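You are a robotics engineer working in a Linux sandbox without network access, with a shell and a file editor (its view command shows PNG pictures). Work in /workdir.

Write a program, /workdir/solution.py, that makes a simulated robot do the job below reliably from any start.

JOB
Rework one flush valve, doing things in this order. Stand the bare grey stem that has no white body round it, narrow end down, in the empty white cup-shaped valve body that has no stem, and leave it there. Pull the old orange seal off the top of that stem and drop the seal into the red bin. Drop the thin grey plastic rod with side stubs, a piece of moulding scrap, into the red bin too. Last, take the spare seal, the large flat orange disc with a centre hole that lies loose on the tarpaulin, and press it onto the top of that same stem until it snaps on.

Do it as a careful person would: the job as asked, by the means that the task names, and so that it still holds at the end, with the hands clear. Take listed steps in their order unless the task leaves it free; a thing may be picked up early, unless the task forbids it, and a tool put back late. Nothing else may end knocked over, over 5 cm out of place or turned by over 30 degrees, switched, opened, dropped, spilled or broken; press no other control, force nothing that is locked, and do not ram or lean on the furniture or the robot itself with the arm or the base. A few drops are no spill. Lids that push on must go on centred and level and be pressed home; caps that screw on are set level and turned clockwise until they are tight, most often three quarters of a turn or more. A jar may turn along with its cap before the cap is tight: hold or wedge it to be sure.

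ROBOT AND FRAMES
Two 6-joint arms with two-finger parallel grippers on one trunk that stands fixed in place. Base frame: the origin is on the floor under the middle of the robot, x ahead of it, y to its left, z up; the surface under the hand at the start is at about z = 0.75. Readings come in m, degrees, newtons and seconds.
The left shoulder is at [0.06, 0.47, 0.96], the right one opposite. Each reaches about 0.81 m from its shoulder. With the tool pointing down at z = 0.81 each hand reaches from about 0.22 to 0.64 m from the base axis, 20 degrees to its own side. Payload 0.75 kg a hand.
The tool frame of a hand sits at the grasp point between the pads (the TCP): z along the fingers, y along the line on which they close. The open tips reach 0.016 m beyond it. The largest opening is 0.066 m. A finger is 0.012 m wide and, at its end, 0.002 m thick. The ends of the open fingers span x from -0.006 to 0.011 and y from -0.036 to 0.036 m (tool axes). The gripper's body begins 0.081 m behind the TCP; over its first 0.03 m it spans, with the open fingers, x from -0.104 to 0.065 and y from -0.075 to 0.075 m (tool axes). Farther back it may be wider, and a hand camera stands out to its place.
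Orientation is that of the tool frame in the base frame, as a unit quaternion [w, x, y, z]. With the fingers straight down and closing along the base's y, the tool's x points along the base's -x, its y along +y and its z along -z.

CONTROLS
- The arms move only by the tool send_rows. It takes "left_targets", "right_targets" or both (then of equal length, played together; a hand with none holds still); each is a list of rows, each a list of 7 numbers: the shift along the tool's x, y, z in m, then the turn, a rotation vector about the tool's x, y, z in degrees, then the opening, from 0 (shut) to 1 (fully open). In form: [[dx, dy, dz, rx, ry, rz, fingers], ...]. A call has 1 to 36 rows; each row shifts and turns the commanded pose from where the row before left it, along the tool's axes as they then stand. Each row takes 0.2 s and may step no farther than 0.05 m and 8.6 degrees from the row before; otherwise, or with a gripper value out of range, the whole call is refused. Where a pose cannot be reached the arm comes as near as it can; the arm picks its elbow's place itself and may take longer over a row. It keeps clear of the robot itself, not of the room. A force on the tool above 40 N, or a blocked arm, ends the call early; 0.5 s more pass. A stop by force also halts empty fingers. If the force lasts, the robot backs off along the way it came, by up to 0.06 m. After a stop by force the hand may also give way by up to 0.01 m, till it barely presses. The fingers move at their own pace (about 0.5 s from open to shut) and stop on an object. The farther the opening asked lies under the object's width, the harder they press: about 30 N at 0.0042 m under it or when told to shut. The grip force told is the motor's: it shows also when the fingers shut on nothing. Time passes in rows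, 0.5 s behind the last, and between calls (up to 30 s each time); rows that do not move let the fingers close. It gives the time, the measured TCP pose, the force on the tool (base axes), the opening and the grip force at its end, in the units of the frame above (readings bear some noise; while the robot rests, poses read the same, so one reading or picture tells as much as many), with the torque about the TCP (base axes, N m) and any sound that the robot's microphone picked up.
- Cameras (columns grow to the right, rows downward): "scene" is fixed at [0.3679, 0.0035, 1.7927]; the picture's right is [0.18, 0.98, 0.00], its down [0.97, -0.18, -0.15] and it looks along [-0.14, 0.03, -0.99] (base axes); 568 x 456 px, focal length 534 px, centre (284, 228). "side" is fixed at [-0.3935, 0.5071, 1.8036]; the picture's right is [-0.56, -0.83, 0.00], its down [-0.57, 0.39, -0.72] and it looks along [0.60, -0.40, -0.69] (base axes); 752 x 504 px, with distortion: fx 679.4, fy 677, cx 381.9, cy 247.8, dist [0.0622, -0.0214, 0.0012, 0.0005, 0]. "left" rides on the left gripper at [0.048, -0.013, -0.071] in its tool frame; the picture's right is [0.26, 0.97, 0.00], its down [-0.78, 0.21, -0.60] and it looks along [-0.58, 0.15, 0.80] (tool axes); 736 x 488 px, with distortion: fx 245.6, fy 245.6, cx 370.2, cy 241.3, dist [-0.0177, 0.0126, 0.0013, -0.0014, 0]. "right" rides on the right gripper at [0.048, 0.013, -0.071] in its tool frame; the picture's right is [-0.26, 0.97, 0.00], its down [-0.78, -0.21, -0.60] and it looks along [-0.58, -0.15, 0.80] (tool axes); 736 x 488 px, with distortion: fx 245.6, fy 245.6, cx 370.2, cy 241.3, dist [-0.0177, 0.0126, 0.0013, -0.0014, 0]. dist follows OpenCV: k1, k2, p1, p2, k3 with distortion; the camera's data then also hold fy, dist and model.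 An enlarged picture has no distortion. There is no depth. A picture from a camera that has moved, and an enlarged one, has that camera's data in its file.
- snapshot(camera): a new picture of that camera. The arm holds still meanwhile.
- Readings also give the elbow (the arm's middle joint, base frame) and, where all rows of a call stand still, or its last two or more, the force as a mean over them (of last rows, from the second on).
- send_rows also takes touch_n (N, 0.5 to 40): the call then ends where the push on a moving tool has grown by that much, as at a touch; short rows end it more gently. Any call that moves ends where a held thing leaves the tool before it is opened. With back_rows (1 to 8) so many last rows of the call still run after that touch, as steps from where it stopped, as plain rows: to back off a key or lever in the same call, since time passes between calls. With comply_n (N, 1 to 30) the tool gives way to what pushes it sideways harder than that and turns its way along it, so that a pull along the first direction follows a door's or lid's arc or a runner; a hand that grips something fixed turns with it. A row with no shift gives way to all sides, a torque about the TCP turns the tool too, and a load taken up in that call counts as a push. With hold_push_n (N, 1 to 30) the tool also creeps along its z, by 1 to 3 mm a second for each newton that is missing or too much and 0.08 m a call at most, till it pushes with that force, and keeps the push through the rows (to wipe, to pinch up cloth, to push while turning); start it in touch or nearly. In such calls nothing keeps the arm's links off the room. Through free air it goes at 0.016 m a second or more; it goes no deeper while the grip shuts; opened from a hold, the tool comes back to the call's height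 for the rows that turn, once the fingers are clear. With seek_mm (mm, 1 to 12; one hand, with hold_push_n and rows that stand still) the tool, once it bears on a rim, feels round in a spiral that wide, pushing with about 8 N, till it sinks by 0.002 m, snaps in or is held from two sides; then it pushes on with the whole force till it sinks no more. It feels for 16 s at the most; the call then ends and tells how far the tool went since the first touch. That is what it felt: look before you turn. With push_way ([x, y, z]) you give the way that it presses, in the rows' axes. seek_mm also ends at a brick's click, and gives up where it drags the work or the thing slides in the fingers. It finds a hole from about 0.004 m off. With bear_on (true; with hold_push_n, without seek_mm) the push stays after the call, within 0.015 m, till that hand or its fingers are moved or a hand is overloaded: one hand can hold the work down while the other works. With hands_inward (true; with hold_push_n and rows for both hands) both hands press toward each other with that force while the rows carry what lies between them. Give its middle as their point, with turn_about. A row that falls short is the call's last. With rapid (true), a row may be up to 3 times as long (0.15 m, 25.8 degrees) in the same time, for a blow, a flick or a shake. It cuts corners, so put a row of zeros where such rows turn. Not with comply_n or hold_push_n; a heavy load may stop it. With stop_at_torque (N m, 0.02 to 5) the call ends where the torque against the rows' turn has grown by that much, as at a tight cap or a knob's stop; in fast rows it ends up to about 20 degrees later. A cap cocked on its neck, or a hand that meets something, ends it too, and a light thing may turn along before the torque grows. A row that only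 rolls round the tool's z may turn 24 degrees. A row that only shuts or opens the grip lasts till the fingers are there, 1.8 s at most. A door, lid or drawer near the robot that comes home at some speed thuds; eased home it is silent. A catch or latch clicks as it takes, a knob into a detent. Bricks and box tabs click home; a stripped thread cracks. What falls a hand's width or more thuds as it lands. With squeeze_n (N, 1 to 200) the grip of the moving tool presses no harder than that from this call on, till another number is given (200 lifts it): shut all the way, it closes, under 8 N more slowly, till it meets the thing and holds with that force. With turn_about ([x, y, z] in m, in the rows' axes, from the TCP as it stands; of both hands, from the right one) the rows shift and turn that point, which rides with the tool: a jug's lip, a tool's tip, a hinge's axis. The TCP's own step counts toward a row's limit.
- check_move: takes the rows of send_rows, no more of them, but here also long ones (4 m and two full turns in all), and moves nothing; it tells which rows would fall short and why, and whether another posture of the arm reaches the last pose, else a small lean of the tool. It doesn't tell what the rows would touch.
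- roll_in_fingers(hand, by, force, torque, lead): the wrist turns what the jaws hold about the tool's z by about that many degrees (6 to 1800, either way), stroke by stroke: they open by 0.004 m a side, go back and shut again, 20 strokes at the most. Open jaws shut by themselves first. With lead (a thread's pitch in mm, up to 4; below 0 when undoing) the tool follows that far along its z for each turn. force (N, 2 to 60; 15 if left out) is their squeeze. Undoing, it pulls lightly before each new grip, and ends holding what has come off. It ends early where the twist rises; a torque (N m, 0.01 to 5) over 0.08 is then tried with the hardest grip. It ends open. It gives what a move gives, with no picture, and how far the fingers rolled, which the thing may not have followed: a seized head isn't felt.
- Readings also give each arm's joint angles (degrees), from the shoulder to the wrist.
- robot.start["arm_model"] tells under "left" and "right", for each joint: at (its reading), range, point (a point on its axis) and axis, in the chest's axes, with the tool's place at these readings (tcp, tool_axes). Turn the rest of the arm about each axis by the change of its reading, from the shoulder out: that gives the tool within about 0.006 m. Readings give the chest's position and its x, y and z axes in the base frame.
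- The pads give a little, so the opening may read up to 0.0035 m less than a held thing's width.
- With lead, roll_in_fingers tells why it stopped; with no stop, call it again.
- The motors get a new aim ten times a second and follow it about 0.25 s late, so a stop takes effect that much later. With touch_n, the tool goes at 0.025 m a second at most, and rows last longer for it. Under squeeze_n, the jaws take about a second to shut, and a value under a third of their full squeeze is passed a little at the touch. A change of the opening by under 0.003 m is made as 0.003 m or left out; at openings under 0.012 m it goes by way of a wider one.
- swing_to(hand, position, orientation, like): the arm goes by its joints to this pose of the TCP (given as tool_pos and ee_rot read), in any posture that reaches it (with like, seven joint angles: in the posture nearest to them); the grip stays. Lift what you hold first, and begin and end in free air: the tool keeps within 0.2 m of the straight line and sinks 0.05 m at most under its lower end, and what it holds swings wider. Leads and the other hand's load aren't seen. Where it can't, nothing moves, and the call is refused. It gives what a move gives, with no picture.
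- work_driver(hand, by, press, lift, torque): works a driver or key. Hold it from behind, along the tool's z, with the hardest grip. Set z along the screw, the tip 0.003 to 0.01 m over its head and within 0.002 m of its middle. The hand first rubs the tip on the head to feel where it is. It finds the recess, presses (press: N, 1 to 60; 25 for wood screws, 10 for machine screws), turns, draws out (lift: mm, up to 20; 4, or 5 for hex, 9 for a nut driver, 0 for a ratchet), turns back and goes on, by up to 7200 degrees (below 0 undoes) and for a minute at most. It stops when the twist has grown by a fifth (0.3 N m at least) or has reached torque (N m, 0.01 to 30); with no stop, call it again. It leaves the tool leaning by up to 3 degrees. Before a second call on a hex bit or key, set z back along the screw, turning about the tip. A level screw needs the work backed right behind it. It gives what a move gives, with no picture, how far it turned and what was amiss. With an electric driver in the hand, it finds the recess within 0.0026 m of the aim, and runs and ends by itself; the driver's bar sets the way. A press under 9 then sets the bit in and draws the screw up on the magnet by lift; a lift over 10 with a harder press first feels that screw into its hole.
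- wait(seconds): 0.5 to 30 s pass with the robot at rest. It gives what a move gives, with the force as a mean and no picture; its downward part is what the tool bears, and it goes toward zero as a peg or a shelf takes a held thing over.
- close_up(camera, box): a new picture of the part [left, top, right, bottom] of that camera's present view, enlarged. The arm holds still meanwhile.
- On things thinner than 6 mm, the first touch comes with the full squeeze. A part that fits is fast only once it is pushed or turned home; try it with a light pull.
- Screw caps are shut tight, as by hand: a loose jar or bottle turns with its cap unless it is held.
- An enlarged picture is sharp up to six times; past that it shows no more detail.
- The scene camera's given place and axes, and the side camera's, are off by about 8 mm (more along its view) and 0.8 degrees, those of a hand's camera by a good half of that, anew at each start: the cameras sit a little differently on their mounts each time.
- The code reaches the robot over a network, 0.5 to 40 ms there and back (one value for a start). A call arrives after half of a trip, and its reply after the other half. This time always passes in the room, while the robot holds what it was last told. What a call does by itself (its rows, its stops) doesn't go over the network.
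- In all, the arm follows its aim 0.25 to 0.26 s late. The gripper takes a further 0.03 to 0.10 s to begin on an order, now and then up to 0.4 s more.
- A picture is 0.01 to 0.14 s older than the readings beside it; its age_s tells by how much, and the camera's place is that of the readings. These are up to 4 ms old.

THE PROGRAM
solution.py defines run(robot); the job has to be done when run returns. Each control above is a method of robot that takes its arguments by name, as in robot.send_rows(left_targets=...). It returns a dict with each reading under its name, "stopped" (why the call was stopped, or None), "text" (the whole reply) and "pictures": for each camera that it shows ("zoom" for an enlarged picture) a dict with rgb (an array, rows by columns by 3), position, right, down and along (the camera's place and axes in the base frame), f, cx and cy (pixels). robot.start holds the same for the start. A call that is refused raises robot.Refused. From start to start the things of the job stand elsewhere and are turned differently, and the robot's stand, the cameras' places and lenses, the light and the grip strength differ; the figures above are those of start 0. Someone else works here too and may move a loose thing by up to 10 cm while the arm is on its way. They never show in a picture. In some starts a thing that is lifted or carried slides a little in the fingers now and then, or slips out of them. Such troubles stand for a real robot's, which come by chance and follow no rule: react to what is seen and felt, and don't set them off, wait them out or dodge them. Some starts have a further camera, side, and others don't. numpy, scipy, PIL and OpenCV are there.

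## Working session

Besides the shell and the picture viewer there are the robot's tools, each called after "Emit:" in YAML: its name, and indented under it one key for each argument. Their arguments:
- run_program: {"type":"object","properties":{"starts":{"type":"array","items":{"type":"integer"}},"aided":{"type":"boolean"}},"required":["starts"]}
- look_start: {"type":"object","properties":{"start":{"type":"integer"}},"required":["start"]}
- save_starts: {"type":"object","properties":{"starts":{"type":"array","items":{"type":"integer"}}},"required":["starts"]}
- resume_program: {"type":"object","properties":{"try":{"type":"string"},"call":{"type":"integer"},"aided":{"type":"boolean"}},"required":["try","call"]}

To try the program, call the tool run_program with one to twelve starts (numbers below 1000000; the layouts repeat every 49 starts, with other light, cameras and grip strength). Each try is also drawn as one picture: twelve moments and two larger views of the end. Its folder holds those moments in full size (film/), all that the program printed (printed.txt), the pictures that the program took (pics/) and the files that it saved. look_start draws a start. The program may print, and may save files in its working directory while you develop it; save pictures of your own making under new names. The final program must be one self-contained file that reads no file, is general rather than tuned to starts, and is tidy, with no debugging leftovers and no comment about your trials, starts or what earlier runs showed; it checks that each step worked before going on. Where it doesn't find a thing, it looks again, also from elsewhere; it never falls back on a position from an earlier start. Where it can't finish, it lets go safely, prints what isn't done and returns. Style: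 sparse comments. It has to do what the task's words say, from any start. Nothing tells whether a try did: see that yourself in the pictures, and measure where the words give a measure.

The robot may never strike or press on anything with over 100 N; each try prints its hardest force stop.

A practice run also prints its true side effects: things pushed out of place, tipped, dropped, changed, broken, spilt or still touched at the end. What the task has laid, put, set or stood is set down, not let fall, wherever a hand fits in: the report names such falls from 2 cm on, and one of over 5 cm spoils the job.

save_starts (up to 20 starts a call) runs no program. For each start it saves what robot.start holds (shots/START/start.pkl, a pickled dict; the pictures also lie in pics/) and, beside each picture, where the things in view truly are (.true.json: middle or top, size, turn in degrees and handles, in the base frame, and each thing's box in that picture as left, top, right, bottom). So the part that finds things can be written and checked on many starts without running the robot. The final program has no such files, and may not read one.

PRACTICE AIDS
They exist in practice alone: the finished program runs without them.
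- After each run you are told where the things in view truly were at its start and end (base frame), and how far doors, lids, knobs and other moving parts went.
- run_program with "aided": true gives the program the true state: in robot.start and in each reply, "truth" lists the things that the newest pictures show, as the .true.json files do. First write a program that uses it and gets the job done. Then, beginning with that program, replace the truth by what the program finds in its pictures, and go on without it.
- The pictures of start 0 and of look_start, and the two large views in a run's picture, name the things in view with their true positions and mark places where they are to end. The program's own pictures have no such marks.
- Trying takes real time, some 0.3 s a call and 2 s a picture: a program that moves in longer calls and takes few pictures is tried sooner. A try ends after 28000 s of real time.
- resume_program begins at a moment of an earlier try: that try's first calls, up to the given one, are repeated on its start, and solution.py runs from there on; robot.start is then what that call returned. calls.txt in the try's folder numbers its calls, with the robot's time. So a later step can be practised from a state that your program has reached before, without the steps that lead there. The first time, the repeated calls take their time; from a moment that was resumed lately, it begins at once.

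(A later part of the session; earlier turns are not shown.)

```bash
cd /workdir && cat src/c_hand.py src/d_plan.py
```

```text
# ---------------------------------------------------------------- moving

UPPER_ARM, FOREARM, WRIST, CRANK = 0.3058, 0.30, 0.20, 11.23
STRETCH = 0.57
PAD = np.array([0.003, 0, 0])
TIP, FULL_GAP = 0.016, 0.066


def tool(heading, pitch):
    """Tool axes that lean from straight down toward a heading (radians) by pitch (degrees)."""
    return turn(heading * UP) @ turn([0, -np.radians(pitch), 0]) @ np.diag([-1.0, 1, -1])


def posture(shoulder, place, axes):
    """Where elbow and wrist lie for a tool pose, and how far the arm is stretched and bent."""
    wrist = place - WRIST * axes[:, 2]
    span = wrist - shoulder
    out, stretch = unit(span * FLAT), norm(span)
    cosine = (stretch ** 2 + UPPER_ARM ** 2 - FOREARM ** 2) / (2 * stretch * UPPER_ARM)
    upper = np.arctan2(span @ out, span[2]) - np.arccos(min(cosine, 1))
    elbow = shoulder + UPPER_ARM * (np.sin(upper) * out + np.cos(upper) * UP)
    hinge = np.cross(wrist - elbow, axes[:, 2])
    return SimpleNamespace(
        wrist=wrist, elbow=elbow, stretch=stretch, heading=np.arctan2(out[1], out[0]),
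        upper=np.degrees(upper), lower=degrees_between(wrist - elbow, UP),
        bend=degrees_between(wrist - elbow, axes[:, 2]),
        twist=degrees_between(hinge, np.cross(UP, out)), roll=degrees_between(hinge, axes[:, 1]))


class Hand:
    """One arm. Its joints stick and sag, so exact moves go in short steps against the readings."""

    def __init__(self, robot, side):
        self.robot, self.side, self.heard = robot, side, ""
        start = robot.start
        self.shoulder = np.add(start["chest position"], start["arm_model"][side]["point"][1])
        self.picture = start["pictures"][side]
        self.read(start)
        self.aim, self.aim_axes = self.place, self.read_axes
        self.opening = min(1.0, self.gap / FULL_GAP)
        self.lean = np.eye(3)
        camera = View(self.picture)
        self.mount = SimpleNamespace(axes=self.axes.T @ camera.axes, fit=0,
                                     place=self.axes.T @ (camera.place - self.place))

    def read(self, reply):
        w, x, y, z = reply[self.side + "_ee_rot"]
        self.read_axes = Rotation.from_quat([x, y, z, w]).as_matrix()
        self.place = np.array(reply[self.side + "_tool_pos"])
        self.force = np.array(reply[self.side + "_contact_force"])
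        self.gap = reply[self.side + "_finger_gap"]
        self.reply = reply

    @property
    def axes(self):
        """The true tool axes: the read ones, put right by what the camera saw of level things."""
        return self.lean @ self.read_axes

    @property
    def holding(self):
        return self.opening == 0 and self.gap > 0.001

    def heading(self, point):
        return np.arctan2(point[1] - self.shoulder[1], point[0] - self.shoulder[0])

    def stretch(self, place, axes):
        return posture(self.shoulder, place, axes).stretch

    def send(self, rows):
        for first in range(0, len(rows), 36):
            reply = self.robot.send_rows(**{self.side + "_targets": rows[first:first + 36]})
            self.read(reply)
            self.heard += "".join(line for line in reply["text"].splitlines() if line.startswith("heard"))
            if reply["stopped"]:
                self.aim, self.aim_axes = self.place, self.read_axes
                raise Trouble(f"the {self.side} arm stopped: {reply['stopped']}")

    def command(self, aim, aim_axes, step=0.03):
        shift, spin = aim - self.aim, rotvec(self.aim_axes.T @ aim_axes)
        count = int(max(norm(shift) / step, np.degrees(norm(spin)) / 6)) + 1
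        rows = []
        for _ in range(count):
            rows.append([*map(float, self.aim_axes.T @ shift / count),
                         *map(float, np.degrees(spin) / count), float(self.opening)])
            self.aim_axes = self.aim_axes @ turn(spin / count)
        self.aim = np.array(aim, float)
        self.send(rows)

    def move(self, place, axes=None, step=0.03):
        self.command(place, self.aim_axes if axes is None else self.lean.T @ axes, step)

    def nudge(self, shift, axes=None):
        spin = np.zeros(3) if axes is None else rotvec(axes @ self.axes.T)
        self.command(self.aim + shift, turn(0.6 * spin) @ self.aim_axes, 0.012)
        if norm(self.aim - self.place) > 0.075:
            raise Trouble(f"the {self.side} arm does not follow")

    def track(self, place, axes, step=0.008, slack=0.0012):
        """Follow a straight line in steps and come to rest within slack of its end."""
        start = self.place
        count = int(norm(place - start) / step) + 1
        for i in range(1, count + 16):
            error = start + (place - start) * min(1, i / count) - self.place
            if i > count:
                near = abs(error) < slack
                if near.all() and norm(rotvec(axes @ self.axes.T)) < 0.012:
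                    return
                error = error * np.where(near, 0.4, 1)
            self.nudge(error, axes)

    def bear_down(self, contact, axes, force, until=None):
        """Sink onto what lies at the contact point and push; returns the unloaded force reading."""
        free = self.force[2]
        for _ in range(60):
            height = self.place[2] - contact[2]
            if height > 0.006:
                free = max(free, self.force[2]) if self.force[2] < 16 else free
            free = max(free, 4)
            if self.force[2] > free + force or norm(self.force) > 37 or (until and until in self.heard):
                return free
            if height < -0.025:
                break
            steer = 0.7 if self.force[2] < free + 3 else 0
            self.nudge(steer * (contact - self.place) * FLAT - np.clip(height / 3, 0.002, 0.008) * UP,
                       axes if steer else None)
        raise Trouble("nothing was felt under the hand")

    def push(self, force, until):
        """Press straight down till a sound is heard or the force reads this much."""
        for _ in range(30):
            if until in self.heard or self.force[2] > force or norm(self.force) > 37:
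                return
            self.nudge(-0.002 * UP)

    def ease(self, rest=6):
        """Take a downward push off without lifting."""
        for _ in range(20):
            if self.force[2] < rest:
                return
            self.nudge(np.clip(0.0004 * self.force[2], 0.002, 0.008) * UP)

    def swing(self, place, axes):
        """Go by the joints, which may carry the wrist through its straight position."""
        axes = self.lean.T @ axes
        arm = posture(self.shoulder, place, axes)
        like = [np.degrees(arm.heading) * (-1 if self.side == "left" else 1), arm.upper - CRANK, 0,
                arm.lower - arm.upper + CRANK, 0, degrees_between(axes[:, 2], UP) - arm.lower, 0]
        x, y, z, w = map(float, Rotation.from_matrix(axes).as_quat())
        self.read(self.robot.swing_to(hand=self.side, position=[*map(float, place)],
                                      orientation=[w, x, y, z], like=[*map(float, like)]))
        self.aim, self.aim_axes = np.array(place), axes

    def fingers(self, opening):
        self.opening = opening
        self.send([[0, 0, 0, 0, 0, 0, float(opening)]] * 4)

    def view(self, picture, place=None, axes=None):
        place, axes = (self.place, self.axes) if place is None else (place, axes)
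        return View(picture, axes @ self.mount.axes, place + axes @ self.mount.place)

    def look(self):
        return self.view(self.robot.snapshot(camera=self.side)["pictures"][self.side])

    def zoom(self, point, radius):
        whole = self.view(self.picture)
        ray = unit(point - whole.place)
        across = unit(np.cross(ray, whole.axes[:, 1]))
        a = np.linspace(0, 2 * np.pi, 13)[:, None]
        uv = whole.project(point + radius * (np.cos(a) * across + np.sin(a) * np.cross(ray, across)))
        low = np.clip(uv.min(0), 0, whole.size - 40)
        high = np.clip(uv.max(0), low + 40, whole.size)
        box = [int(v) for v in (*low, *high)]
        return self.view(self.robot.close_up(camera=self.side, box=box)["pictures"]["zoom"])

    def locate(self, part, guess, span, least=0.6, axis=UP, tilt="level"):
        """A round part near the guess. Its tilt is "known", "free", or "level" and so shows the hand's lean."""
        depth = part.outline[-1][1]
        view = self.zoom(guess + 0.35 * depth * UP, span + part.outline[1][0] - 0.2 * depth + 0.003)
        found = locate_round(view, part, guess, span, axis, {"known": 5, "level": 3, "free": 0}[tilt])
        if found is None or found.fit < least or degrees_between(found.axis, axis) > (30 if tilt == "free" else 9):
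            return None
        found.view = view
        if tilt == "level":
            correction = tilt_to(found.axis).T
            self.lean = correction @ self.lean
            found.centre = self.place + correction @ (found.centre - self.place)
        return found

    def calibrate(self):
        left = self.picture["cx"] - (140 if self.side == "left" else 160)
        box = [int(left), int(self.picture["cy"] - 141), int(left + 300), int(self.picture["cy"] + 59)]
        views, gaps = [], []
        for opening in (0.3, 1):
            self.fingers(opening)
            view = View(self.robot.close_up(camera=self.side, box=box)["pictures"]["zoom"])
            view.axes, view.place = self.read_axes.T @ view.axes, self.read_axes.T @ (view.place - self.place)
            views.append(view)
            gaps.append(self.gap)
        self.mount = max(self.mount, fit_mount(views, gaps), key=lambda mount: mount.fit)


# ---------------------------------------------------------------- keeping clear

CLEAR_HEIGHT = 1.06
STAND_FRONT, STAND_TOP = 0.18, 0.825


def box_points(x, y, z):
    ranges = [np.linspace(low, high, int((high - low) / 0.025) + 2) for low, high in (x, y, z)]
    return np.array(list(product(*ranges)))


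HAND_BODY = np.concatenate([
    box_points((-0.033, 0.033), (-0.076, 0.076), (-0.112, -0.068)),
    box_points((0.030, 0.065), (-0.028, 0.005), (-0.088, -0.060)),
    box_points((-0.112, -0.040), (-0.024, 0.024), (-0.148, -0.090)),
    box_points((-0.032, 0.032), (-0.032, 0.032), (-0.225, -0.112))])


def finger_points(gap):
    return np.array([(0.003 + x * width, side * (gap / 2 + thickness), z)
                     for x, side in product((-1, 1), repeat=2)
                     for z, width, thickness in ((TIP, 0.006, 0.002), (-0.006, 0.012, 0.011),
                                                 (-0.03, 0.02, 0.022), (-0.058, 0.029, 0.028))])


def beyond(*overhangs):
    """Signed distance from a solid, given how far points lie outside each pair of its faces."""
    overhangs = np.array(overhangs)
    return np.linalg.norm(np.maximum(overhangs, 0), axis=0) + np.minimum(overhangs.max(0), 0)


def off_segment(points, a, b):
    points, a, b = points * FLAT, a * FLAT, b * FLAT
    share = np.clip((points - a) @ (b - a) / max((b - a) @ (b - a), 1e-9), 0, 1)
    return np.linalg.norm(points - a - share[..., None] * (b - a), axis=-1)


class Room:
    """What an arm has to keep clear of: the robot's stand, the bin and the valve."""

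    def __init__(self, reject_bin, valve, shift=np.zeros(3)):
        self.bin, self.bin_axes = reject_bin.centre + shift * FLAT, turn(reject_bin.yaw * UP)
        self.valve = valve + shift * FLAT

    def off_bin(self, points):
        local = (points - self.bin) @ self.bin_axes
        return beyond(*(abs(local[..., k]) - BIN_SIZE[k] / 2 for k in (0, 1)), local[..., 2] - BIN_SIZE[2])

    def distance(self, points):
        out, height = np.linalg.norm((points - self.valve) * FLAT, axis=-1), points[..., 2] - TABLE
        return np.min([self.off_bin(points), beyond(points[..., 0] - STAND_FRONT, points[..., 2] - STAND_TOP),
                       beyond(out - 0.039, height - CUP.height), beyond(out - 0.03, height - 0.24)], axis=0)

    def clearance(self, hand, place, axes, gap):
        """The hand's and forearm's least distance from things; -1 where the arm can't take the pose."""
        arm = posture(hand.shoulder, place, axes)
        if arm.stretch > STRETCH + 0.01 or not 20 < arm.bend < 118 or arm.twist > 70 or arm.roll > 145:
            return -1
        forearm = np.linspace(arm.wrist, arm.elbow, 12)
        body = np.r_[HAND_BODY, finger_points(gap)] @ axes.T + place
        return min(self.distance(body).min(), self.distance(forearm).min() - 0.033)

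    def way_in(self, hand, place, axes, gap):
        """The best point at a clear height from which a straight move leads to the pose."""
        def worth(entry):
            least = min(self.clearance(hand, p, axes, gap) for p in np.linspace(place, entry, 7))
            return min(least, 0.035) - 0.05 * norm((entry - place) * FLAT), least, entry

        above = place * FLAT + (CLEAR_HEIGHT - 0.02) * UP
        entries = [above] + [above + far * bearing(k * np.pi / 6)
                             for far in (0.05, 0.1, 0.16) for k in range(12)]
        return max(map(worth, entries), key=lambda option: option[0])[1:]

    def choose(self, hand, grasps):
        """The grasp that best joins ease (a low cost) with clearance, and its way in."""
        def worth(grasp):
            return 40 * min(grasp.clearance, 0.03) - grasp.cost - 3 * (grasp.clearance < 0.008)

        for grasp in grasps:
            grasp.clearance = self.clearance(hand, grasp.place, grasp.axes, grasp.gap)
        best = None
        for grasp in sorted(grasps, key=worth, reverse=True)[:25]:
            if best is not None and worth(grasp) <= worth(best):
                break
            least, grasp.entry = self.way_in(hand, grasp.place + 0.03 * UP, grasp.axes, grasp.gap)
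            grasp.clearance = min(grasp.clearance, least)
            best = grasp if best is None else max(best, grasp, key=worth)
        best.worth = worth(best)
        return best


def table_grasp(point, axes, gap, cost):
    """The pose in which the fingertips' lowest corners touch the table either side of a point."""
    slope = -axes[2, 0]
    corner = np.array([PAD[0] + 0.003 * np.clip(10 * slope, -1, 1), 0, TIP])
    return SimpleNamespace(offset=0.002 * abs(slope) * UP - axes @ corner, axes=axes, gap=gap, cost=cost,
                           place=point * FLAT + (TABLE + 0.002 * abs(slope)) * UP - axes @ corner)


def disc_grasps(hand, centre):
    return [table_grasp(centre, tool(hand.heading(centre) + np.radians(swivel), pitch), FULL_GAP,
                        (pitch / 22) ** 2 + abs(swivel) / 300)
            for swivel in range(-135, 136, 15) for pitch in range(-25, 26, 5)]


def rod_grasps(rod, room):
    """Grasps across the rod; one set askew swings it square as the fingers shut."""
    grasps = []
    for along, flip, skew, pitch in product((0, -0.02, 0.02, -0.034, 0.034), (0, np.pi),
                                            (0, -20, 20, -35, 35, -50, 50, -62, 62), range(-45, 46, 9)):
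        spin = np.radians(skew)
        point = rod.centre + along * rod.axis
        ends = point + np.outer([-0.05 - along, 0.05 - along], turn(spin * UP) @ rod.axis)
        if skew and room.distance(ends).min() < 0.008:
            continue
        heading = np.arctan2(rod.axis[1], rod.axis[0]) + flip + spin
        gap = min(FULL_GAP, (0.026 + 0.008 * abs(np.sin(spin))) / np.cos(spin))
        grasp = table_grasp(point, tool(heading, pitch), gap,
                            (pitch / 50) ** 2 + (skew / 55) ** 2 + (along / 0.055) ** 2)
        grasp.along = along * rod.axis
        grasps.append(grasp)
    return grasps


def work_spot(room, left, right, loose):
    """The handiest place for the valve that both hands reach, past the loose things (point, radius)."""
    def cost(spot):
        reach = norm((spot - right.shoulder) * FLAT)
        total = norm(spot - room.valve) + 8 * max(0, reach - 0.725) + 8 * max(0, 0.6 - reach)
        total += 3 * max(0, norm((spot - left.shoulder) * FLAT) - 0.53) + 8 * max(0, 0.25 - spot[0])
        total += 3 * max(0, 0.14 - room.off_bin(spot * FLAT + TABLE * UP))
        brush = [0.05 + radius - off_segment(point, room.valve, spot) for point, radius in loose]
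        crowd = [0.12 - norm((point - spot) * FLAT) for point, _ in loose]
        return total + (8 * max([0] + brush) + 0.7 * max([0] + crowd)) * (norm(spot - room.valve) > 0)

    return min((room.valve + far * bearing(k * np.pi / 18)
                for far in np.arange(0, 0.22, 0.01) for k in range(36)), key=cost)
```

```bash
cd /workdir && cat src/e_job.py
```

```text
# ---------------------------------------------------------------- the job

CARRY_HEIGHT = TABLE + 0.385
SEAL_OVER_RIM = SEAL.height - CUP.height
SEAL_OVER_FLANGE = SEAL.height - FLANGE.height
FLOAT_UNDER_SEAL = 0.056
PEG_OVER_FLANGE = SEAL_OVER_FLANGE + SEAL_THICKNESS / 2
RESTING_OVER_PEG = 0.0015 + SEAL_THICKNESS / 2

FINDERS = {
    "stem": lambda view: find_round(view, SEAL, BENCH),
    "cup": lambda view: find_round(view, CUP, BENCH),
    "spare": lambda view: find_round(view, SPARE, BENCH),
    "sprue": lambda view: find_sprue(view, BENCH),
    "bin": find_bin,
}


def need(found, what):
    if found is None or found is False or found is np.False_:
        raise Trouble(what)
    return found


class Job:
    def __init__(self, robot):
        self.robot = robot
        self.left, self.right = Hand(robot, "left"), Hand(robot, "right")
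        self.cameras = [name for name in ("scene", "side") if name in robot.start["pictures"]]
        self.seen = {}
        self.home = None

    # -- getting about and looking

    def rise(self, hand, height=CLEAR_HEIGHT):
        """Go up to a clear height, drawing the arm in where it is too stretched for that."""
        if hand.place[2] < height - 0.02:
            place = hand.place * FLAT + height * UP
            while hand.stretch(place, hand.axes) > STRETCH:
                place = place - 0.01 * bearing(hand.heading(place))
            hand.move(place + 0.01 * UP)

    def park(self, hand):
        self.rise(hand)
        heading = -0.15 * np.sign(hand.shoulder[1])
        pitch = degrees_between(hand.axes[:, 2], -UP) if hand.holding else 5
        hand.move(hand.shoulder * FLAT + 0.25 * bearing(heading) + (CARRY_HEIGHT + 0.01) * UP,
                  tool(heading, pitch), step=0.04)

    def views(self):
        self.park(self.left)
        for camera in self.cameras:
            yield View(self.robot.snapshot(camera=camera)["pictures"][camera])
        if not self.left.holding:
            for x, y in ((0.36, 0.22), (0.28, 0.1), (0.46, 0.36)):
                place = np.array([x, y, 1.17])
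                self.left.move(place, tool(self.left.heading(place), 12), step=0.04)
                yield self.left.look()

    def survey(self, *names, also=()):
        """Find the named things, from other viewpoints too if need be."""
        for name in names:
            self.seen.pop(name, None)
        for count, view in enumerate(self.views()):
            for name in names + (also if count == 0 else ()):
                if name not in names or name not in self.seen:
                    found = FINDERS[name](view)
                    if found:
                        self.seen[name] = found
            if all(name in self.seen for name in names):
                return [self.seen[name] for name in names]
        raise Trouble("can't find the " + " and the ".join(n for n in names if n not in self.seen))

    def pitch_for(self, point, least=10):
        hand = self.left
        for pitch in range(least, 55, 5):
            axes = tool(hand.heading(point), pitch)
            if max(hand.stretch(point + up * UP - back * axes[:, 2], axes)
                   for up, back in ((0.02, 0), (0.02, 0.07))) < STRETCH:
                break
        return pitch

    def hover(self, part, guess, axes):
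        """Look at the stem's top from just above it."""
        hand = self.left
        self.rise(hand)
        hand.move(guess - 0.07 * axes[:, 2] + (0.02 + SEAL.height - part.height) * UP, axes)
        return need(hand.locate(part, guess, 0.045), "the stem is not where it was")

    def grip_top(self, part, guess, axes):
        """Take the standing stem by the rim of its seal or flange."""
        hand = self.left
        found = self.hover(part, guess, axes)
        for back, slack in ((0.05, 0.002), (0.027, 0.0012)):
            hand.track(found.centre - axes @ (PAD + [0, 0, back]), axes, 0.015, slack)
            found = need(hand.locate(part, found.centre, 0.012), "the stem has moved")
        hand.track(found.centre - axes @ PAD, axes, 0.006, 0.001 + 0.001 * UP)
        hand.fingers(0)
        need(0.05 < hand.gap < 0.061, "the stem is not in the fingers")
        self.note_held(found.centre, UP)
        return found.centre

    def let_go_top(self):
        hand = self.left
        hand.fingers(1)
        hand.track(hand.place - 0.035 * hand.axes[:, 2] + 0.015 * UP, hand.axes, 0.008, 0.006)

    def held_seal(self, span=0.012):
        """Look at the seal in the left hand and note how it lies in the fingers."""
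        hand, held = self.left, self.held
        need(hand.holding and hand.gap > 0.045, "the seal has left the fingers")
        found = need(hand.locate(SEAL, hand.place + hand.axes @ held.offset, span, 0.5, hand.axes @ held.axis, "free"),
                     "the seal is not seen in the fingers")
        self.note_held(found.centre, found.axis)
        return found

    def note_held(self, centre, axis):
        hand = self.left
        self.held = SimpleNamespace(offset=hand.axes.T @ (centre - hand.place), axis=hand.axes.T @ axis)

    def level_pose(self, centre, axes):
        """The tool pose, nearest to these axes, that holds the seal level at this centre."""
        axes = tilt_to(axes @ self.held.axis).T @ axes
        return centre - axes @ self.held.offset, axes

    # -- step 1

    def stand_stem(self):
        hand = self.left
        stem, cup = self.survey("stem", "cup", also=("bin", "spare", "sprue"))
        if norm((stem.centre - cup.centre) * FLAT) > 0.035:
            pitch, lifted = self.plan_lift(stem.centre, cup.centre)
            rim = self.look_at_cup(cup.centre, pitch, 0)
            lean = hand.lean
            self.grip_top(SEAL, stem.centre, tool(hand.heading(stem.centre), pitch))
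            hand.move(hand.place + 0.035 * UP, step=0.01)
            hand.move(lifted, step=0.02)
            again = self.look_at_cup(rim, pitch, 0.09)
            if norm(again - rim) > 0.02:
                rim, lean = again, hand.lean
            hand.lean = lean
            self.insert(rim, pitch)
            self.let_go_top()
            stem = SimpleNamespace(centre=rim + SEAL_OVER_RIM * UP)
        self.top = self.check_seated(SEAL, stem.centre)

    def plan_lift(self, stem, cup):
        """The least pitch at which the stem can be lifted without brushing the cup."""
        hand = self.left
        for pitch in range(self.pitch_for(stem + 0.015 * bearing(hand.heading(stem))), 60, 5):
            lifted = stem * FLAT + CARRY_HEIGHT * UP
            while hand.stretch(lifted, tool(hand.heading(stem), pitch)) > STRETCH:
                lifted = lifted - 0.01 * bearing(hand.heading(stem))
            if off_segment(cup, stem, lifted) > min(0.085, norm((cup - stem) * FLAT) - 0.005):
                break
        return pitch, lifted

    def look_at_cup(self, guess, pitch, aside):
        hand = self.left
        heading = hand.heading(guess)
        axes, height = tool(heading, pitch), CARRY_HEIGHT if aside else CLEAR_HEIGHT
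        corners = guess + box_points((-0.045, 0.045), (-0.045, 0.045), (-0.11, 0))
        for back in np.arange(0, 0.25, 0.02):
            place = guess * FLAT + height * UP - back * bearing(heading) + aside * bearing(heading + np.pi / 2)
            view = hand.view(hand.picture, place, axes)
            if view.inside(view.project(corners)).all():
                break
        hand.move(place, axes, step=0.02 if aside else 0.03)
        rim = need(hand.locate(CUP, guess, 0.04, 0.45), "the cup is not where it was").centre
        if not aside:
            hand.track(place + (rim - guess) * FLAT, axes, 0.03, 0.006)
            rim = need(hand.locate(CUP, rim, 0.012), "the cup has moved").centre
        return rim

    def insert(self, rim, pitch):
        hand = self.left
        axes, seat = tool(hand.heading(rim), pitch), rim + SEAL_OVER_RIM * UP
        hand.move(seat * FLAT + CARRY_HEIGHT * UP, axes, step=0.02)
        gripped = self.held.axis
        self.held_seal()
        if degrees_between(gripped, self.held.axis) < 3:
            self.held.axis = gripped
        place, axes = self.level_pose(seat, axes)
        hand.track(place + 0.14 * UP, axes, 0.015, 0.0015 + 0.005 * UP)
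        hand.track(place + 0.04 * UP, axes, 0.015, 0.0015 + 0.005 * UP)
        free = hand.bear_down(place, axes, 6)
        for k in range(24):
            if hand.place[2] < place[2] + 0.005:
                break
            wobble = (0.002 + 0.0004 * k) * bearing(k * np.pi / 3)
            hand.nudge((place + wobble - hand.place) * FLAT - 0.002 * UP * (hand.force[2] < free + 10))
        need(hand.place[2] < place[2] + 0.005, "the stem does not go home in the cup")
        hand.ease()

    def check_seated(self, part, guess):
        """The stem's top, once it is seen to stand at full depth in the cup."""
        hand = self.left
        top = self.hover(part, guess, tool(hand.heading(guess), self.pitch_for(guess, 5))).centre
        rise = part.height - CUP.height
        rim = need(hand.locate(CUP, top - rise * UP, 0.012, 0.3, tilt="known"), "the cup is not under the stem")
        need(norm(top - rise * UP - rim.centre) < 0.02, "the stem does not stand in the cup")
        return top

    # -- step 2

    def slide_valve(self, part, top, spot):
        """Lead the cup along the table by the stem that stands in it."""
        hand = self.left
        middle = (top + spot) / 2
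        axes = tool(hand.heading(middle), max(self.pitch_for(top), self.pitch_for(spot)))
        top = self.grip_top(part, top, axes)
        shift = (spot - top) * FLAT
        hand.track(hand.place + 0.003 * UP, axes, slack=0.002 - 0.001 * UP)
        hand.track(hand.place + shift, axes, 0.005, 0.002)
        hand.bear_down(hand.place - 0.003 * UP, axes, 3)
        hand.ease()
        self.let_go_top()
        return self.check_seated(part, top + shift)

    def hold_float(self, top):
        hand = self.right
        heading = hand.heading(top)

        def pose(back):
            axes = tool(hand.heading(top), 82)
            return (top - FLOAT_UNDER_SEAL * UP - axes @ PAD
                    - back * (bearing(hand.heading(top)) - 0.3 * UP)), axes

        hand.move(top - 0.3 * bearing(heading) + 0.1 * UP, tool(heading, 35), step=0.04)
        hand.swing(*pose(0.15))
        hand.move(*pose(0.11))
        for back, span in ((0.075, 0.06), (0.05, 0.02), (0.038, 0.012)):
            found = need(hand.locate(SEAL_FROM_BELOW, top, span, 0.35), "the right hand can't see the stem")
            need(abs((found.centre - top) @ hand.axes[:, 2]) < 0.006 + span / 3, "the stem is not where it was")
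            top = found.centre
            hand.track(*pose(back), 0.012, 0.0015 + 0.006 * UP)
        hand.track(*pose(0.004), 0.007, 0.002 + 0.006 * UP)
        hand.fingers(0)
        need(0.047 < hand.gap < 0.056, "the right hand has missed the float")

    def withdraw_right(self):
        hand = self.right
        if degrees_between(hand.axes[:, 2], -UP) > 60:
            back = -bearing(hand.heading(hand.place))
            hand.ease()
            hand.fingers(1)
            height = hand.place[2]
            for _ in range(6):
                hand.nudge(0.01 * back + np.clip(height + 0.004 - hand.place[2], 0, 0.012) * UP)
            hand.move(hand.aim + 0.07 * back + 0.06 * UP)
            heading = hand.heading(hand.place)
            hand.swing(hand.shoulder * FLAT + 0.42 * bearing(heading) + 1.1 * UP, tool(heading, 30))
        self.park(hand)

    def pull_seal(self):
        left, right = self.left, self.right
        top = self.top
        if self.home is None:
            self.home = top
        loose = [(self.seen["spare"].centre, 0.03)] if "spare" in self.seen else []
        if "sprue" in self.seen:
            rod = self.seen["sprue"]
            loose += [(rod.centre + s * rod.axis, 0.005) for s in np.linspace(-0.05, 0.05, 5)]
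        spot = work_spot(Room(self.seen["bin"], top), left, right, loose)
        if norm(spot - top) > 0.015:
            top = self.slide_valve(SEAL, top, spot)
        self.hold_float(top)
        left.read(right.reply)
        top = self.top = self.grip_top(SEAL, top, tool(left.heading(top), self.pitch_for(top)))
        right.read(left.reply)
        left.heard, seal_start, float_start = "", left.place[2], right.place[2]
        right.nudge(-0.03 * UP)
        for _ in range(40):
            left.nudge(0.003 * UP)
            right.read(left.reply)
            if "pop" in left.heard or left.place[2] - seal_start > 0.008:
                break
            if right.place[2] > float_start + 0.001 and norm(right.force) < 34:
                right.nudge(-0.006 * UP)
        need("pop" in left.heard, "the old seal does not come off")
        left.track(left.place + 0.03 * UP, left.axes, 0.01, 0.01)
        self.rise(left, CLEAR_HEIGHT + 0.03)
        self.withdraw_right()
        self.held_seal()
        self.drop_in_bin()

    def drop_in_bin(self):
        hand, reject_bin = self.left, self.seen["bin"]
        towards = unit((hand.shoulder - reject_bin.centre) * FLAT)
        target = reject_bin.centre + 0.035 * towards + (BIN_SIZE[2] + 0.055) * UP
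        for pitch in range(25, 60, 5):
            axes = tool(hand.heading(target), pitch)
            if hand.stretch(target, axes) < STRETCH:
                break
        entry = target * FLAT + (CLEAR_HEIGHT + 0.02) * UP
        while hand.stretch(entry, axes) > STRETCH:
            entry = entry + 0.01 * towards
        self.rise(hand, CLEAR_HEIGHT + 0.02)
        hand.move(entry, axes)
        hand.move(target + 0.008 * UP)
        need(hand.holding, "the fingers are empty")
        hand.fingers(1)
        hand.move(entry + 0.02 * UP)

    def slide_home(self):
        top = self.check_seated(FLANGE, self.top - SEAL_OVER_FLANGE * UP)
        if norm((top - self.home) * FLAT) > 0.018:
            top = self.slide_valve(FLANGE, top, self.home - SEAL_OVER_FLANGE * UP)
        self.flange = top

    # -- step 3

    def enter(self, grasp, height):
        hand = self.left
        hand.opening = grasp.gap / FULL_GAP
        hand.move(grasp.entry + 0.01 * UP, grasp.axes)
        low = grasp.place + 0.03 * UP
        share = np.clip((height - 0.03) / (grasp.entry[2] - low[2]), 0, 1)
        hand.track(low + share * (grasp.entry - low), grasp.axes, np.clip(1.5 * grasp.clearance, 0.02, 0.04), 0.005)

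    def leave(self, grasp):
        hand = self.left
        hand.ease()
        hand.track(hand.place + 0.03 * UP, grasp.axes, 0.008, 0.01)
        hand.track(grasp.entry, grasp.axes, np.clip(1.5 * grasp.clearance, 0.02, 0.04), 0.015)

    def locate_sprue(self, rod, span):
        hand = self.left
        view = hand.zoom(rod.centre, 0.06 + span)
        found = need(find_sprue(view, around(rod.centre, 0.06 + span), rod.centre[2], 0.06),
                     "the sprue is not where it was")
        found.axis = found.axis * np.sign(found.axis @ rod.axis)
        if found.length > 0.088:
            found.centre = view.place + (found.centre - view.place) * SPRUE_LENGTH / found.length
        else:
            found.centre = found.centre + found.axis * ((rod.centre - found.centre) @ found.axis)
        need(norm(found.centre - rod.centre) < span and degrees_between(found.axis, rod.axis) < 10,
             "the sprue has moved")
        return found

    def bin_sprue(self):
        hand = self.left
        first, cup, reject_bin = self.survey("sprue", "cup", "bin")
        place = first.centre * FLAT + CLEAR_HEIGHT * UP
        while hand.stretch(place, tool(hand.heading(place), 0)) > STRETCH:
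            place = place - 0.01 * bearing(hand.heading(place))
        hand.move(place, tool(hand.heading(place), 0))
        rod = self.locate_sprue(first, 0.045)
        room = Room(reject_bin, cup.centre, rod.centre - first.centre)
        grasp = room.choose(hand, rod_grasps(rod, room))
        need(grasp.clearance > 0, "there is no room to take the sprue")
        self.enter(grasp, 0.08)
        for height, span in ((0.035, 0.025), (0.018, 0.012)):
            rod = self.locate_sprue(rod, span)
            place = rod.centre + grasp.along - SPRUE_RADIUS * UP + grasp.offset
            hand.track(place + height * UP, grasp.axes, 0.012, 0.002 + 0.003 * UP)
        hand.bear_down(place, grasp.axes, 5)
        hand.ease(0)
        hand.fingers(0)
        self.leave(grasp)
        need(hand.holding, "the sprue is not in the fingers")
        self.drop_in_bin()

    # -- step 4

    def pick_disc(self, guess, room):
        hand = self.left
        grasp = room.choose(hand, disc_grasps(hand, guess))
        need(grasp.clearance > 0, "there is no room to take the seal")
        self.enter(grasp, 0.12)
        centre = guess
        for height, span, slack in ((0.06, 0.045, 0.003), (0.03, 0.015, 0.002), (0.016, 0.01, 0.001)):
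            centre = need(hand.locate(SPARE, centre, span), "the seal is not where it was").centre
            place = centre - SPARE.height * UP + grasp.offset
            hand.track(place + height * UP, grasp.axes, 0.012, slack + 0.003 * UP)
        hand.bear_down(place, grasp.axes, 5)
        hand.ease(0)
        hand.fingers(0)
        self.note_held(centre, UP)
        self.leave(grasp)
        self.held_seal()

    def approach_peg(self, flange):
        """Look at the bare stem past the held seal, first from the side and then from close by."""
        hand = self.left
        heading = hand.heading(flange)
        ahead, aside = bearing(heading), bearing(heading + np.pi / 2)
        self.rise(hand, CLEAR_HEIGHT + 0.02)
        hand.move(*self.level_pose(flange + 0.085 * UP + 0.03 * ahead + 0.06 * aside, tool(heading, 0)))
        flange = need(hand.locate(FLANGE, flange, 0.04), "the stem is not where it was").centre
        self.held_seal()
        for shift, tilt in ((0.05 * UP + 0.035 * ahead + 0.06 * aside, "level"), (0.042 * UP + 0.04 * ahead, "known")):
            hand.track(*self.level_pose(flange + shift, tool(heading, 0)), 0.02, 0.003)
            flange = need(hand.locate(FLANGE, flange, 0.012, 0.5, tilt=tilt), "the stem has moved").centre
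        return flange + PEG_OVER_FLANGE * UP

    def press_on(self, peg):
        """Land the seal's hole on the peg, looking through the hole, and press only once it is centred."""
        hand = self.left
        axes = tool(hand.heading(peg), 0)
        for attempt in range(12):
            for gap in (0.006, 0.003)[attempt > 0:]:
                hand.track(*self.level_pose(peg + (RESTING_OVER_PEG + gap) * UP, axes), 0.012, 0.0006 + 0.0006 * UP)
                seal = self.held_seal(0.003)
                peg = need(find_peg(seal, peg[2]), "the peg is not seen under the seal")
            place, axes = self.level_pose(peg + RESTING_OVER_PEG * UP, axes)
            hand.heard = ""
            free = hand.bear_down(place, axes, 3, until="snap")
            seal = self.held_seal(0.003)
            if attempt == 0 or seal.centre[2] - RESTING_OVER_PEG > peg[2]:
                peg[2] = seal.centre[2] - RESTING_OVER_PEG
            under = find_peg(seal, peg[2])
            if "snap" in hand.heard or under is None or norm((under - seal.centre) * FLAT) < 0.0009:
                hand.push(free + 27, "snap")
            hand.ease()
            if "snap" in hand.heard:
                return seal.centre
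        raise Trouble("the spare seal does not snap on")

    def fit_spare(self):
        spare, cup = self.survey("spare", "cup")
        self.pick_disc(spare.centre, Room(self.seen["bin"], cup.centre))
        top = self.press_on(self.approach_peg(self.flange))
        self.let_go_top()
        self.check_seated(SEAL, top)

    def prepare(self):
        for hand in (self.right, self.left):
            hand.calibrate()
            self.park(hand)
            if hand.mount.fit < 0.8:
                hand.calibrate()

    def recover(self):
        left = self.left
        if left.holding or left.place[2] < CLEAR_HEIGHT - 0.03:
            left.ease()
            left.fingers(1)
            left.track(left.place + 0.05 * UP, left.axes, 0.01, 0.01)
        self.rise(left)
        self.withdraw_right()


def run(robot):
    job = Job(robot)
    job.prepare()
    for step in (job.stand_stem, job.pull_seal, job.slide_home, job.bin_sprue, job.fit_spare):
        for attempt in range(2):
            try:
                step()
                break
            except Trouble as trouble:
                print("Trouble:", trouble)
                if job.left.holding:
                    return
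                job.recover()
        else:
            return
    job.park(job.left)
    print("Done.")
```

```bash
cd /workdir && cat src/z_debug.py; cat tr.sh; ls runs | tail -30
```

```text
# ---- development tracing
np.set_printoptions(precision=4, suppress=True, linewidth=220)
TR = {}
def _t(h): return f"{h.reply['time']:6.1f} {h.side[0].upper()}"
def _mm(v): return np.round(np.asarray(v) * 1e3, 1)
_read = Hand.read
def read(s, o):
    _read(s, o)
    for t in o.get("truth") or []: TR[t["name"]] = t
    if "text" in o:
        for l in o["text"].split("\n"):
            if l.startswith("heard") or (o["stopped"] and not l.startswith(("left", "right", "chest", "time"))): print(_t(s), "  TEXT", l)
Hand.read = read
def wrap(cls, name, after):
    f = getattr(cls, name)
    def g(s, *a, **k):
        r = f(s, *a, **k); after(s, r, *a, **k); return r
    setattr(cls, name, g)
def truth(robot):
    o = robot.snapshot(camera=CAMS[-1])
    for t in o.get("truth") or []: TR[t["name"]] = t
    if o.get("truth"): print("         truth", *[f"{k}{TR[n]['centre']}/{TR[n]['tilt']}" for k, n in (("stem", "pull-out valve stem"), ("cup", "take-apart flush valve"), ("old", "orange seal"), ("spare", "spare seal"), ("rod", "plastic sprue")) if n in TR])
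def pname(p): return [k for k in ("SEAL", "SEAL_FROM_BELOW", "SPARE", "FLANGE", "CUP") if globals()[k] is p][0]
wrap(Hand, "locate", lambda s, r, part, guess, *a, **k: print(_t(s), "locate", pname(part), *((r.centre, "d", _mm(r.centre - guess), "n", np.degrees(r.axis[:2]).round(1), f"fit {r.fit:.2f}") if r else ("NONE", guess))))
wrap(Hand, "track", lambda s, r, place, *a, **k: print(_t(s), "track", place, "err", _mm(s.place - place), "off", _mm(s.aim - s.place), "F", s.force))
wrap(Hand, "fingers", lambda s, r, g: print(_t(s), "fingers", g, s.gap, s.place, "F", s.force))
LOUD = [0]
wrap(Hand, "nudge", lambda s, r, d, *a: LOUD[0] and print(_t(s), "   nudge", _mm(d), "at", _mm(s.place), "F", s.force))
def loud(cls, name):
    f = getattr(cls, name)
    def g(*a, **k):
        LOUD[0] += 1
        try: return f(*a, **k)
        finally: LOUD[0] -= 1
    setattr(cls, name, g)
loud(Hand, "push")
_fp = find_peg
def find_peg(seal, z):
    r = _fp(seal, z)
    print("          peg", None if r is None else _mm(r - seal.centre))
    return r
wrap(Hand, "bear_down", lambda s, r, c, *a, **k: print(_t(s), "bear", "at", _mm(s.place - c), "free", r, "F", s.force, "off", _mm(s.aim - s.place)))
wrap(Hand, "ease", lambda s, r, *a: print(_t(s), "ease", s.place, "F", s.force))
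wrap(Hand, "calibrate", lambda s, r: print(_t(s), "mount", s.mount.place, round(s.mount.fit, 2)))
wrap(Hand, "swing", lambda s, r, *a: print(_t(s), "swing", s.place, s.reply[s.side + "_joint angles"]))
wrap(Job, "survey", lambda s, r, *a, **k: print(_t(s.left), "survey", *[f"{n}{s.seen[n].centre}" for n in s.seen]))
wrap(Job, "locate_sprue", lambda s, r, rod, *a: print(_t(s.left), "sprue", r.centre, "d", _mm(r.centre - rod.centre), f"len {r.length:.4f} ang {degrees_between(r.axis, rod.axis):.1f}"))
wrap(Room, "choose", lambda s, r, h, *a: print(_t(h), "grasp", f"clear {r.clearance:.3f} cost {r.cost:.2f} gap {r.gap:.3f} z", r.axes[:, 2], "y", r.axes[:, 1], "entry", _mm(r.entry - r.place)))
if DEBUG_TRUTH:
    for _n in ("insert", "slide_valve", "hold_float", "withdraw_right", "check_seated", "leave"):
        wrap(Job, _n, lambda s, r, *a, **k: truth(s.robot))
import pickle, base64, zlib, copy
CAMS = []
class Counted:
    def __init__(s, robot, n=0): s._r, s.n, s.start, s.Refused = robot, n, robot.start, robot.Refused
    def __getattr__(s, k):
        f = getattr(s._r, k)
        def g(**a):
            s.n += 1
            return f(**a)
        return g
def _state(job):
    def hand(h):
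        d = {k: v for k, v in vars(h).items() if k != "robot"}
        d["picture"] = dict(d["picture"], rgb=np.zeros(d["picture"]["rgb"].shape, "u1"))
        d["reply"] = {k: v for k, v in d["reply"].items() if k != "pictures"}
        return d
    return {k: hand(v) if isinstance(v, Hand) else v for k, v in vars(job).items() if k != "robot"}
STEPS = ["prepare", "stand_stem", "pull_seal", "slide_home", "bin_sprue", "fit_spare"]
def checkpoint(name):
    def after(job, r, *a, **k):
        CAMS[:] = job.cameras
        print(f"== {name} done at call {job.robot.n}, {job.left.reply['time']:.0f} s")
        open(f"state_{name}.txt", "w").write(f"RESUME = ({name!r}, {job.robot.n}, {base64.b64encode(zlib.compress(pickle.dumps(_state(job))))!r})\n")
    wrap(Job, name, after)
for _n in STEPS: checkpoint(_n)
if "RESUME" in globals():
    def _init(job, robot):
        d = pickle.loads(zlib.decompress(base64.b64decode(RESUME[2])))
        for k in ("left", "right"):
            h = Hand.__new__(Hand); vars(h).update(d[k], robot=robot); d[k] = h
        vars(job).update(d, robot=robot); CAMS[:] = job.cameras
    Job.__init__ = _init
    for _n in STEPS[:STEPS.index(RESUME[0]) + 1]: setattr(Job, _n, lambda s: None)
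_run = run
def run(robot):
    import sys, traceback, builtins
    class Tee:
        def __init__(s): s.f = open("trace.txt", "w"); s.last = []
        def write(s, t): s.f.write(t); s.f.flush(); s.last.append(t)
        def flush(s): pass
    out, sys.stdout = sys.stdout, Tee()
    try: _run(Counted(robot, RESUME[1] if 'RESUME' in globals() else 0))
    except Exception: print(traceback.format_exc())
    finally:
        t, sys.stdout = sys.stdout, out
        L = "".join(t.last).strip().split("\n")
        print("\n".join([l for l in L if l.startswith(("Trouble", "Not", "Done"))] + L[-1:])[-900:])
#!/bin/bash
# ./tr.sh run-glob [from-regex]
for d in /workdir/runs/$1*; do echo "#### $d"; cut -c1-200 $d/trace.txt | awk -v p="${2:-.}" '$0~p{f=1} f' | grep -v '^    [a-z~^]\|^  *[~^]\|^Traceback\|in g$\|in run$'; done
007_start7
008_start2
008_start6
009_start2
010_start3
011_start3
012_start3
013_start3
014_start3
015_start3
016_start3
017_start3
018_start0
019_start0
020_start0
021_start0
021_start1
022_start0
023_start0
024_start0
025_start0
026_start0
027_start0
028_start1
028_start2
028_start3
028_start4
028_start6
028_start8
029_start4
```

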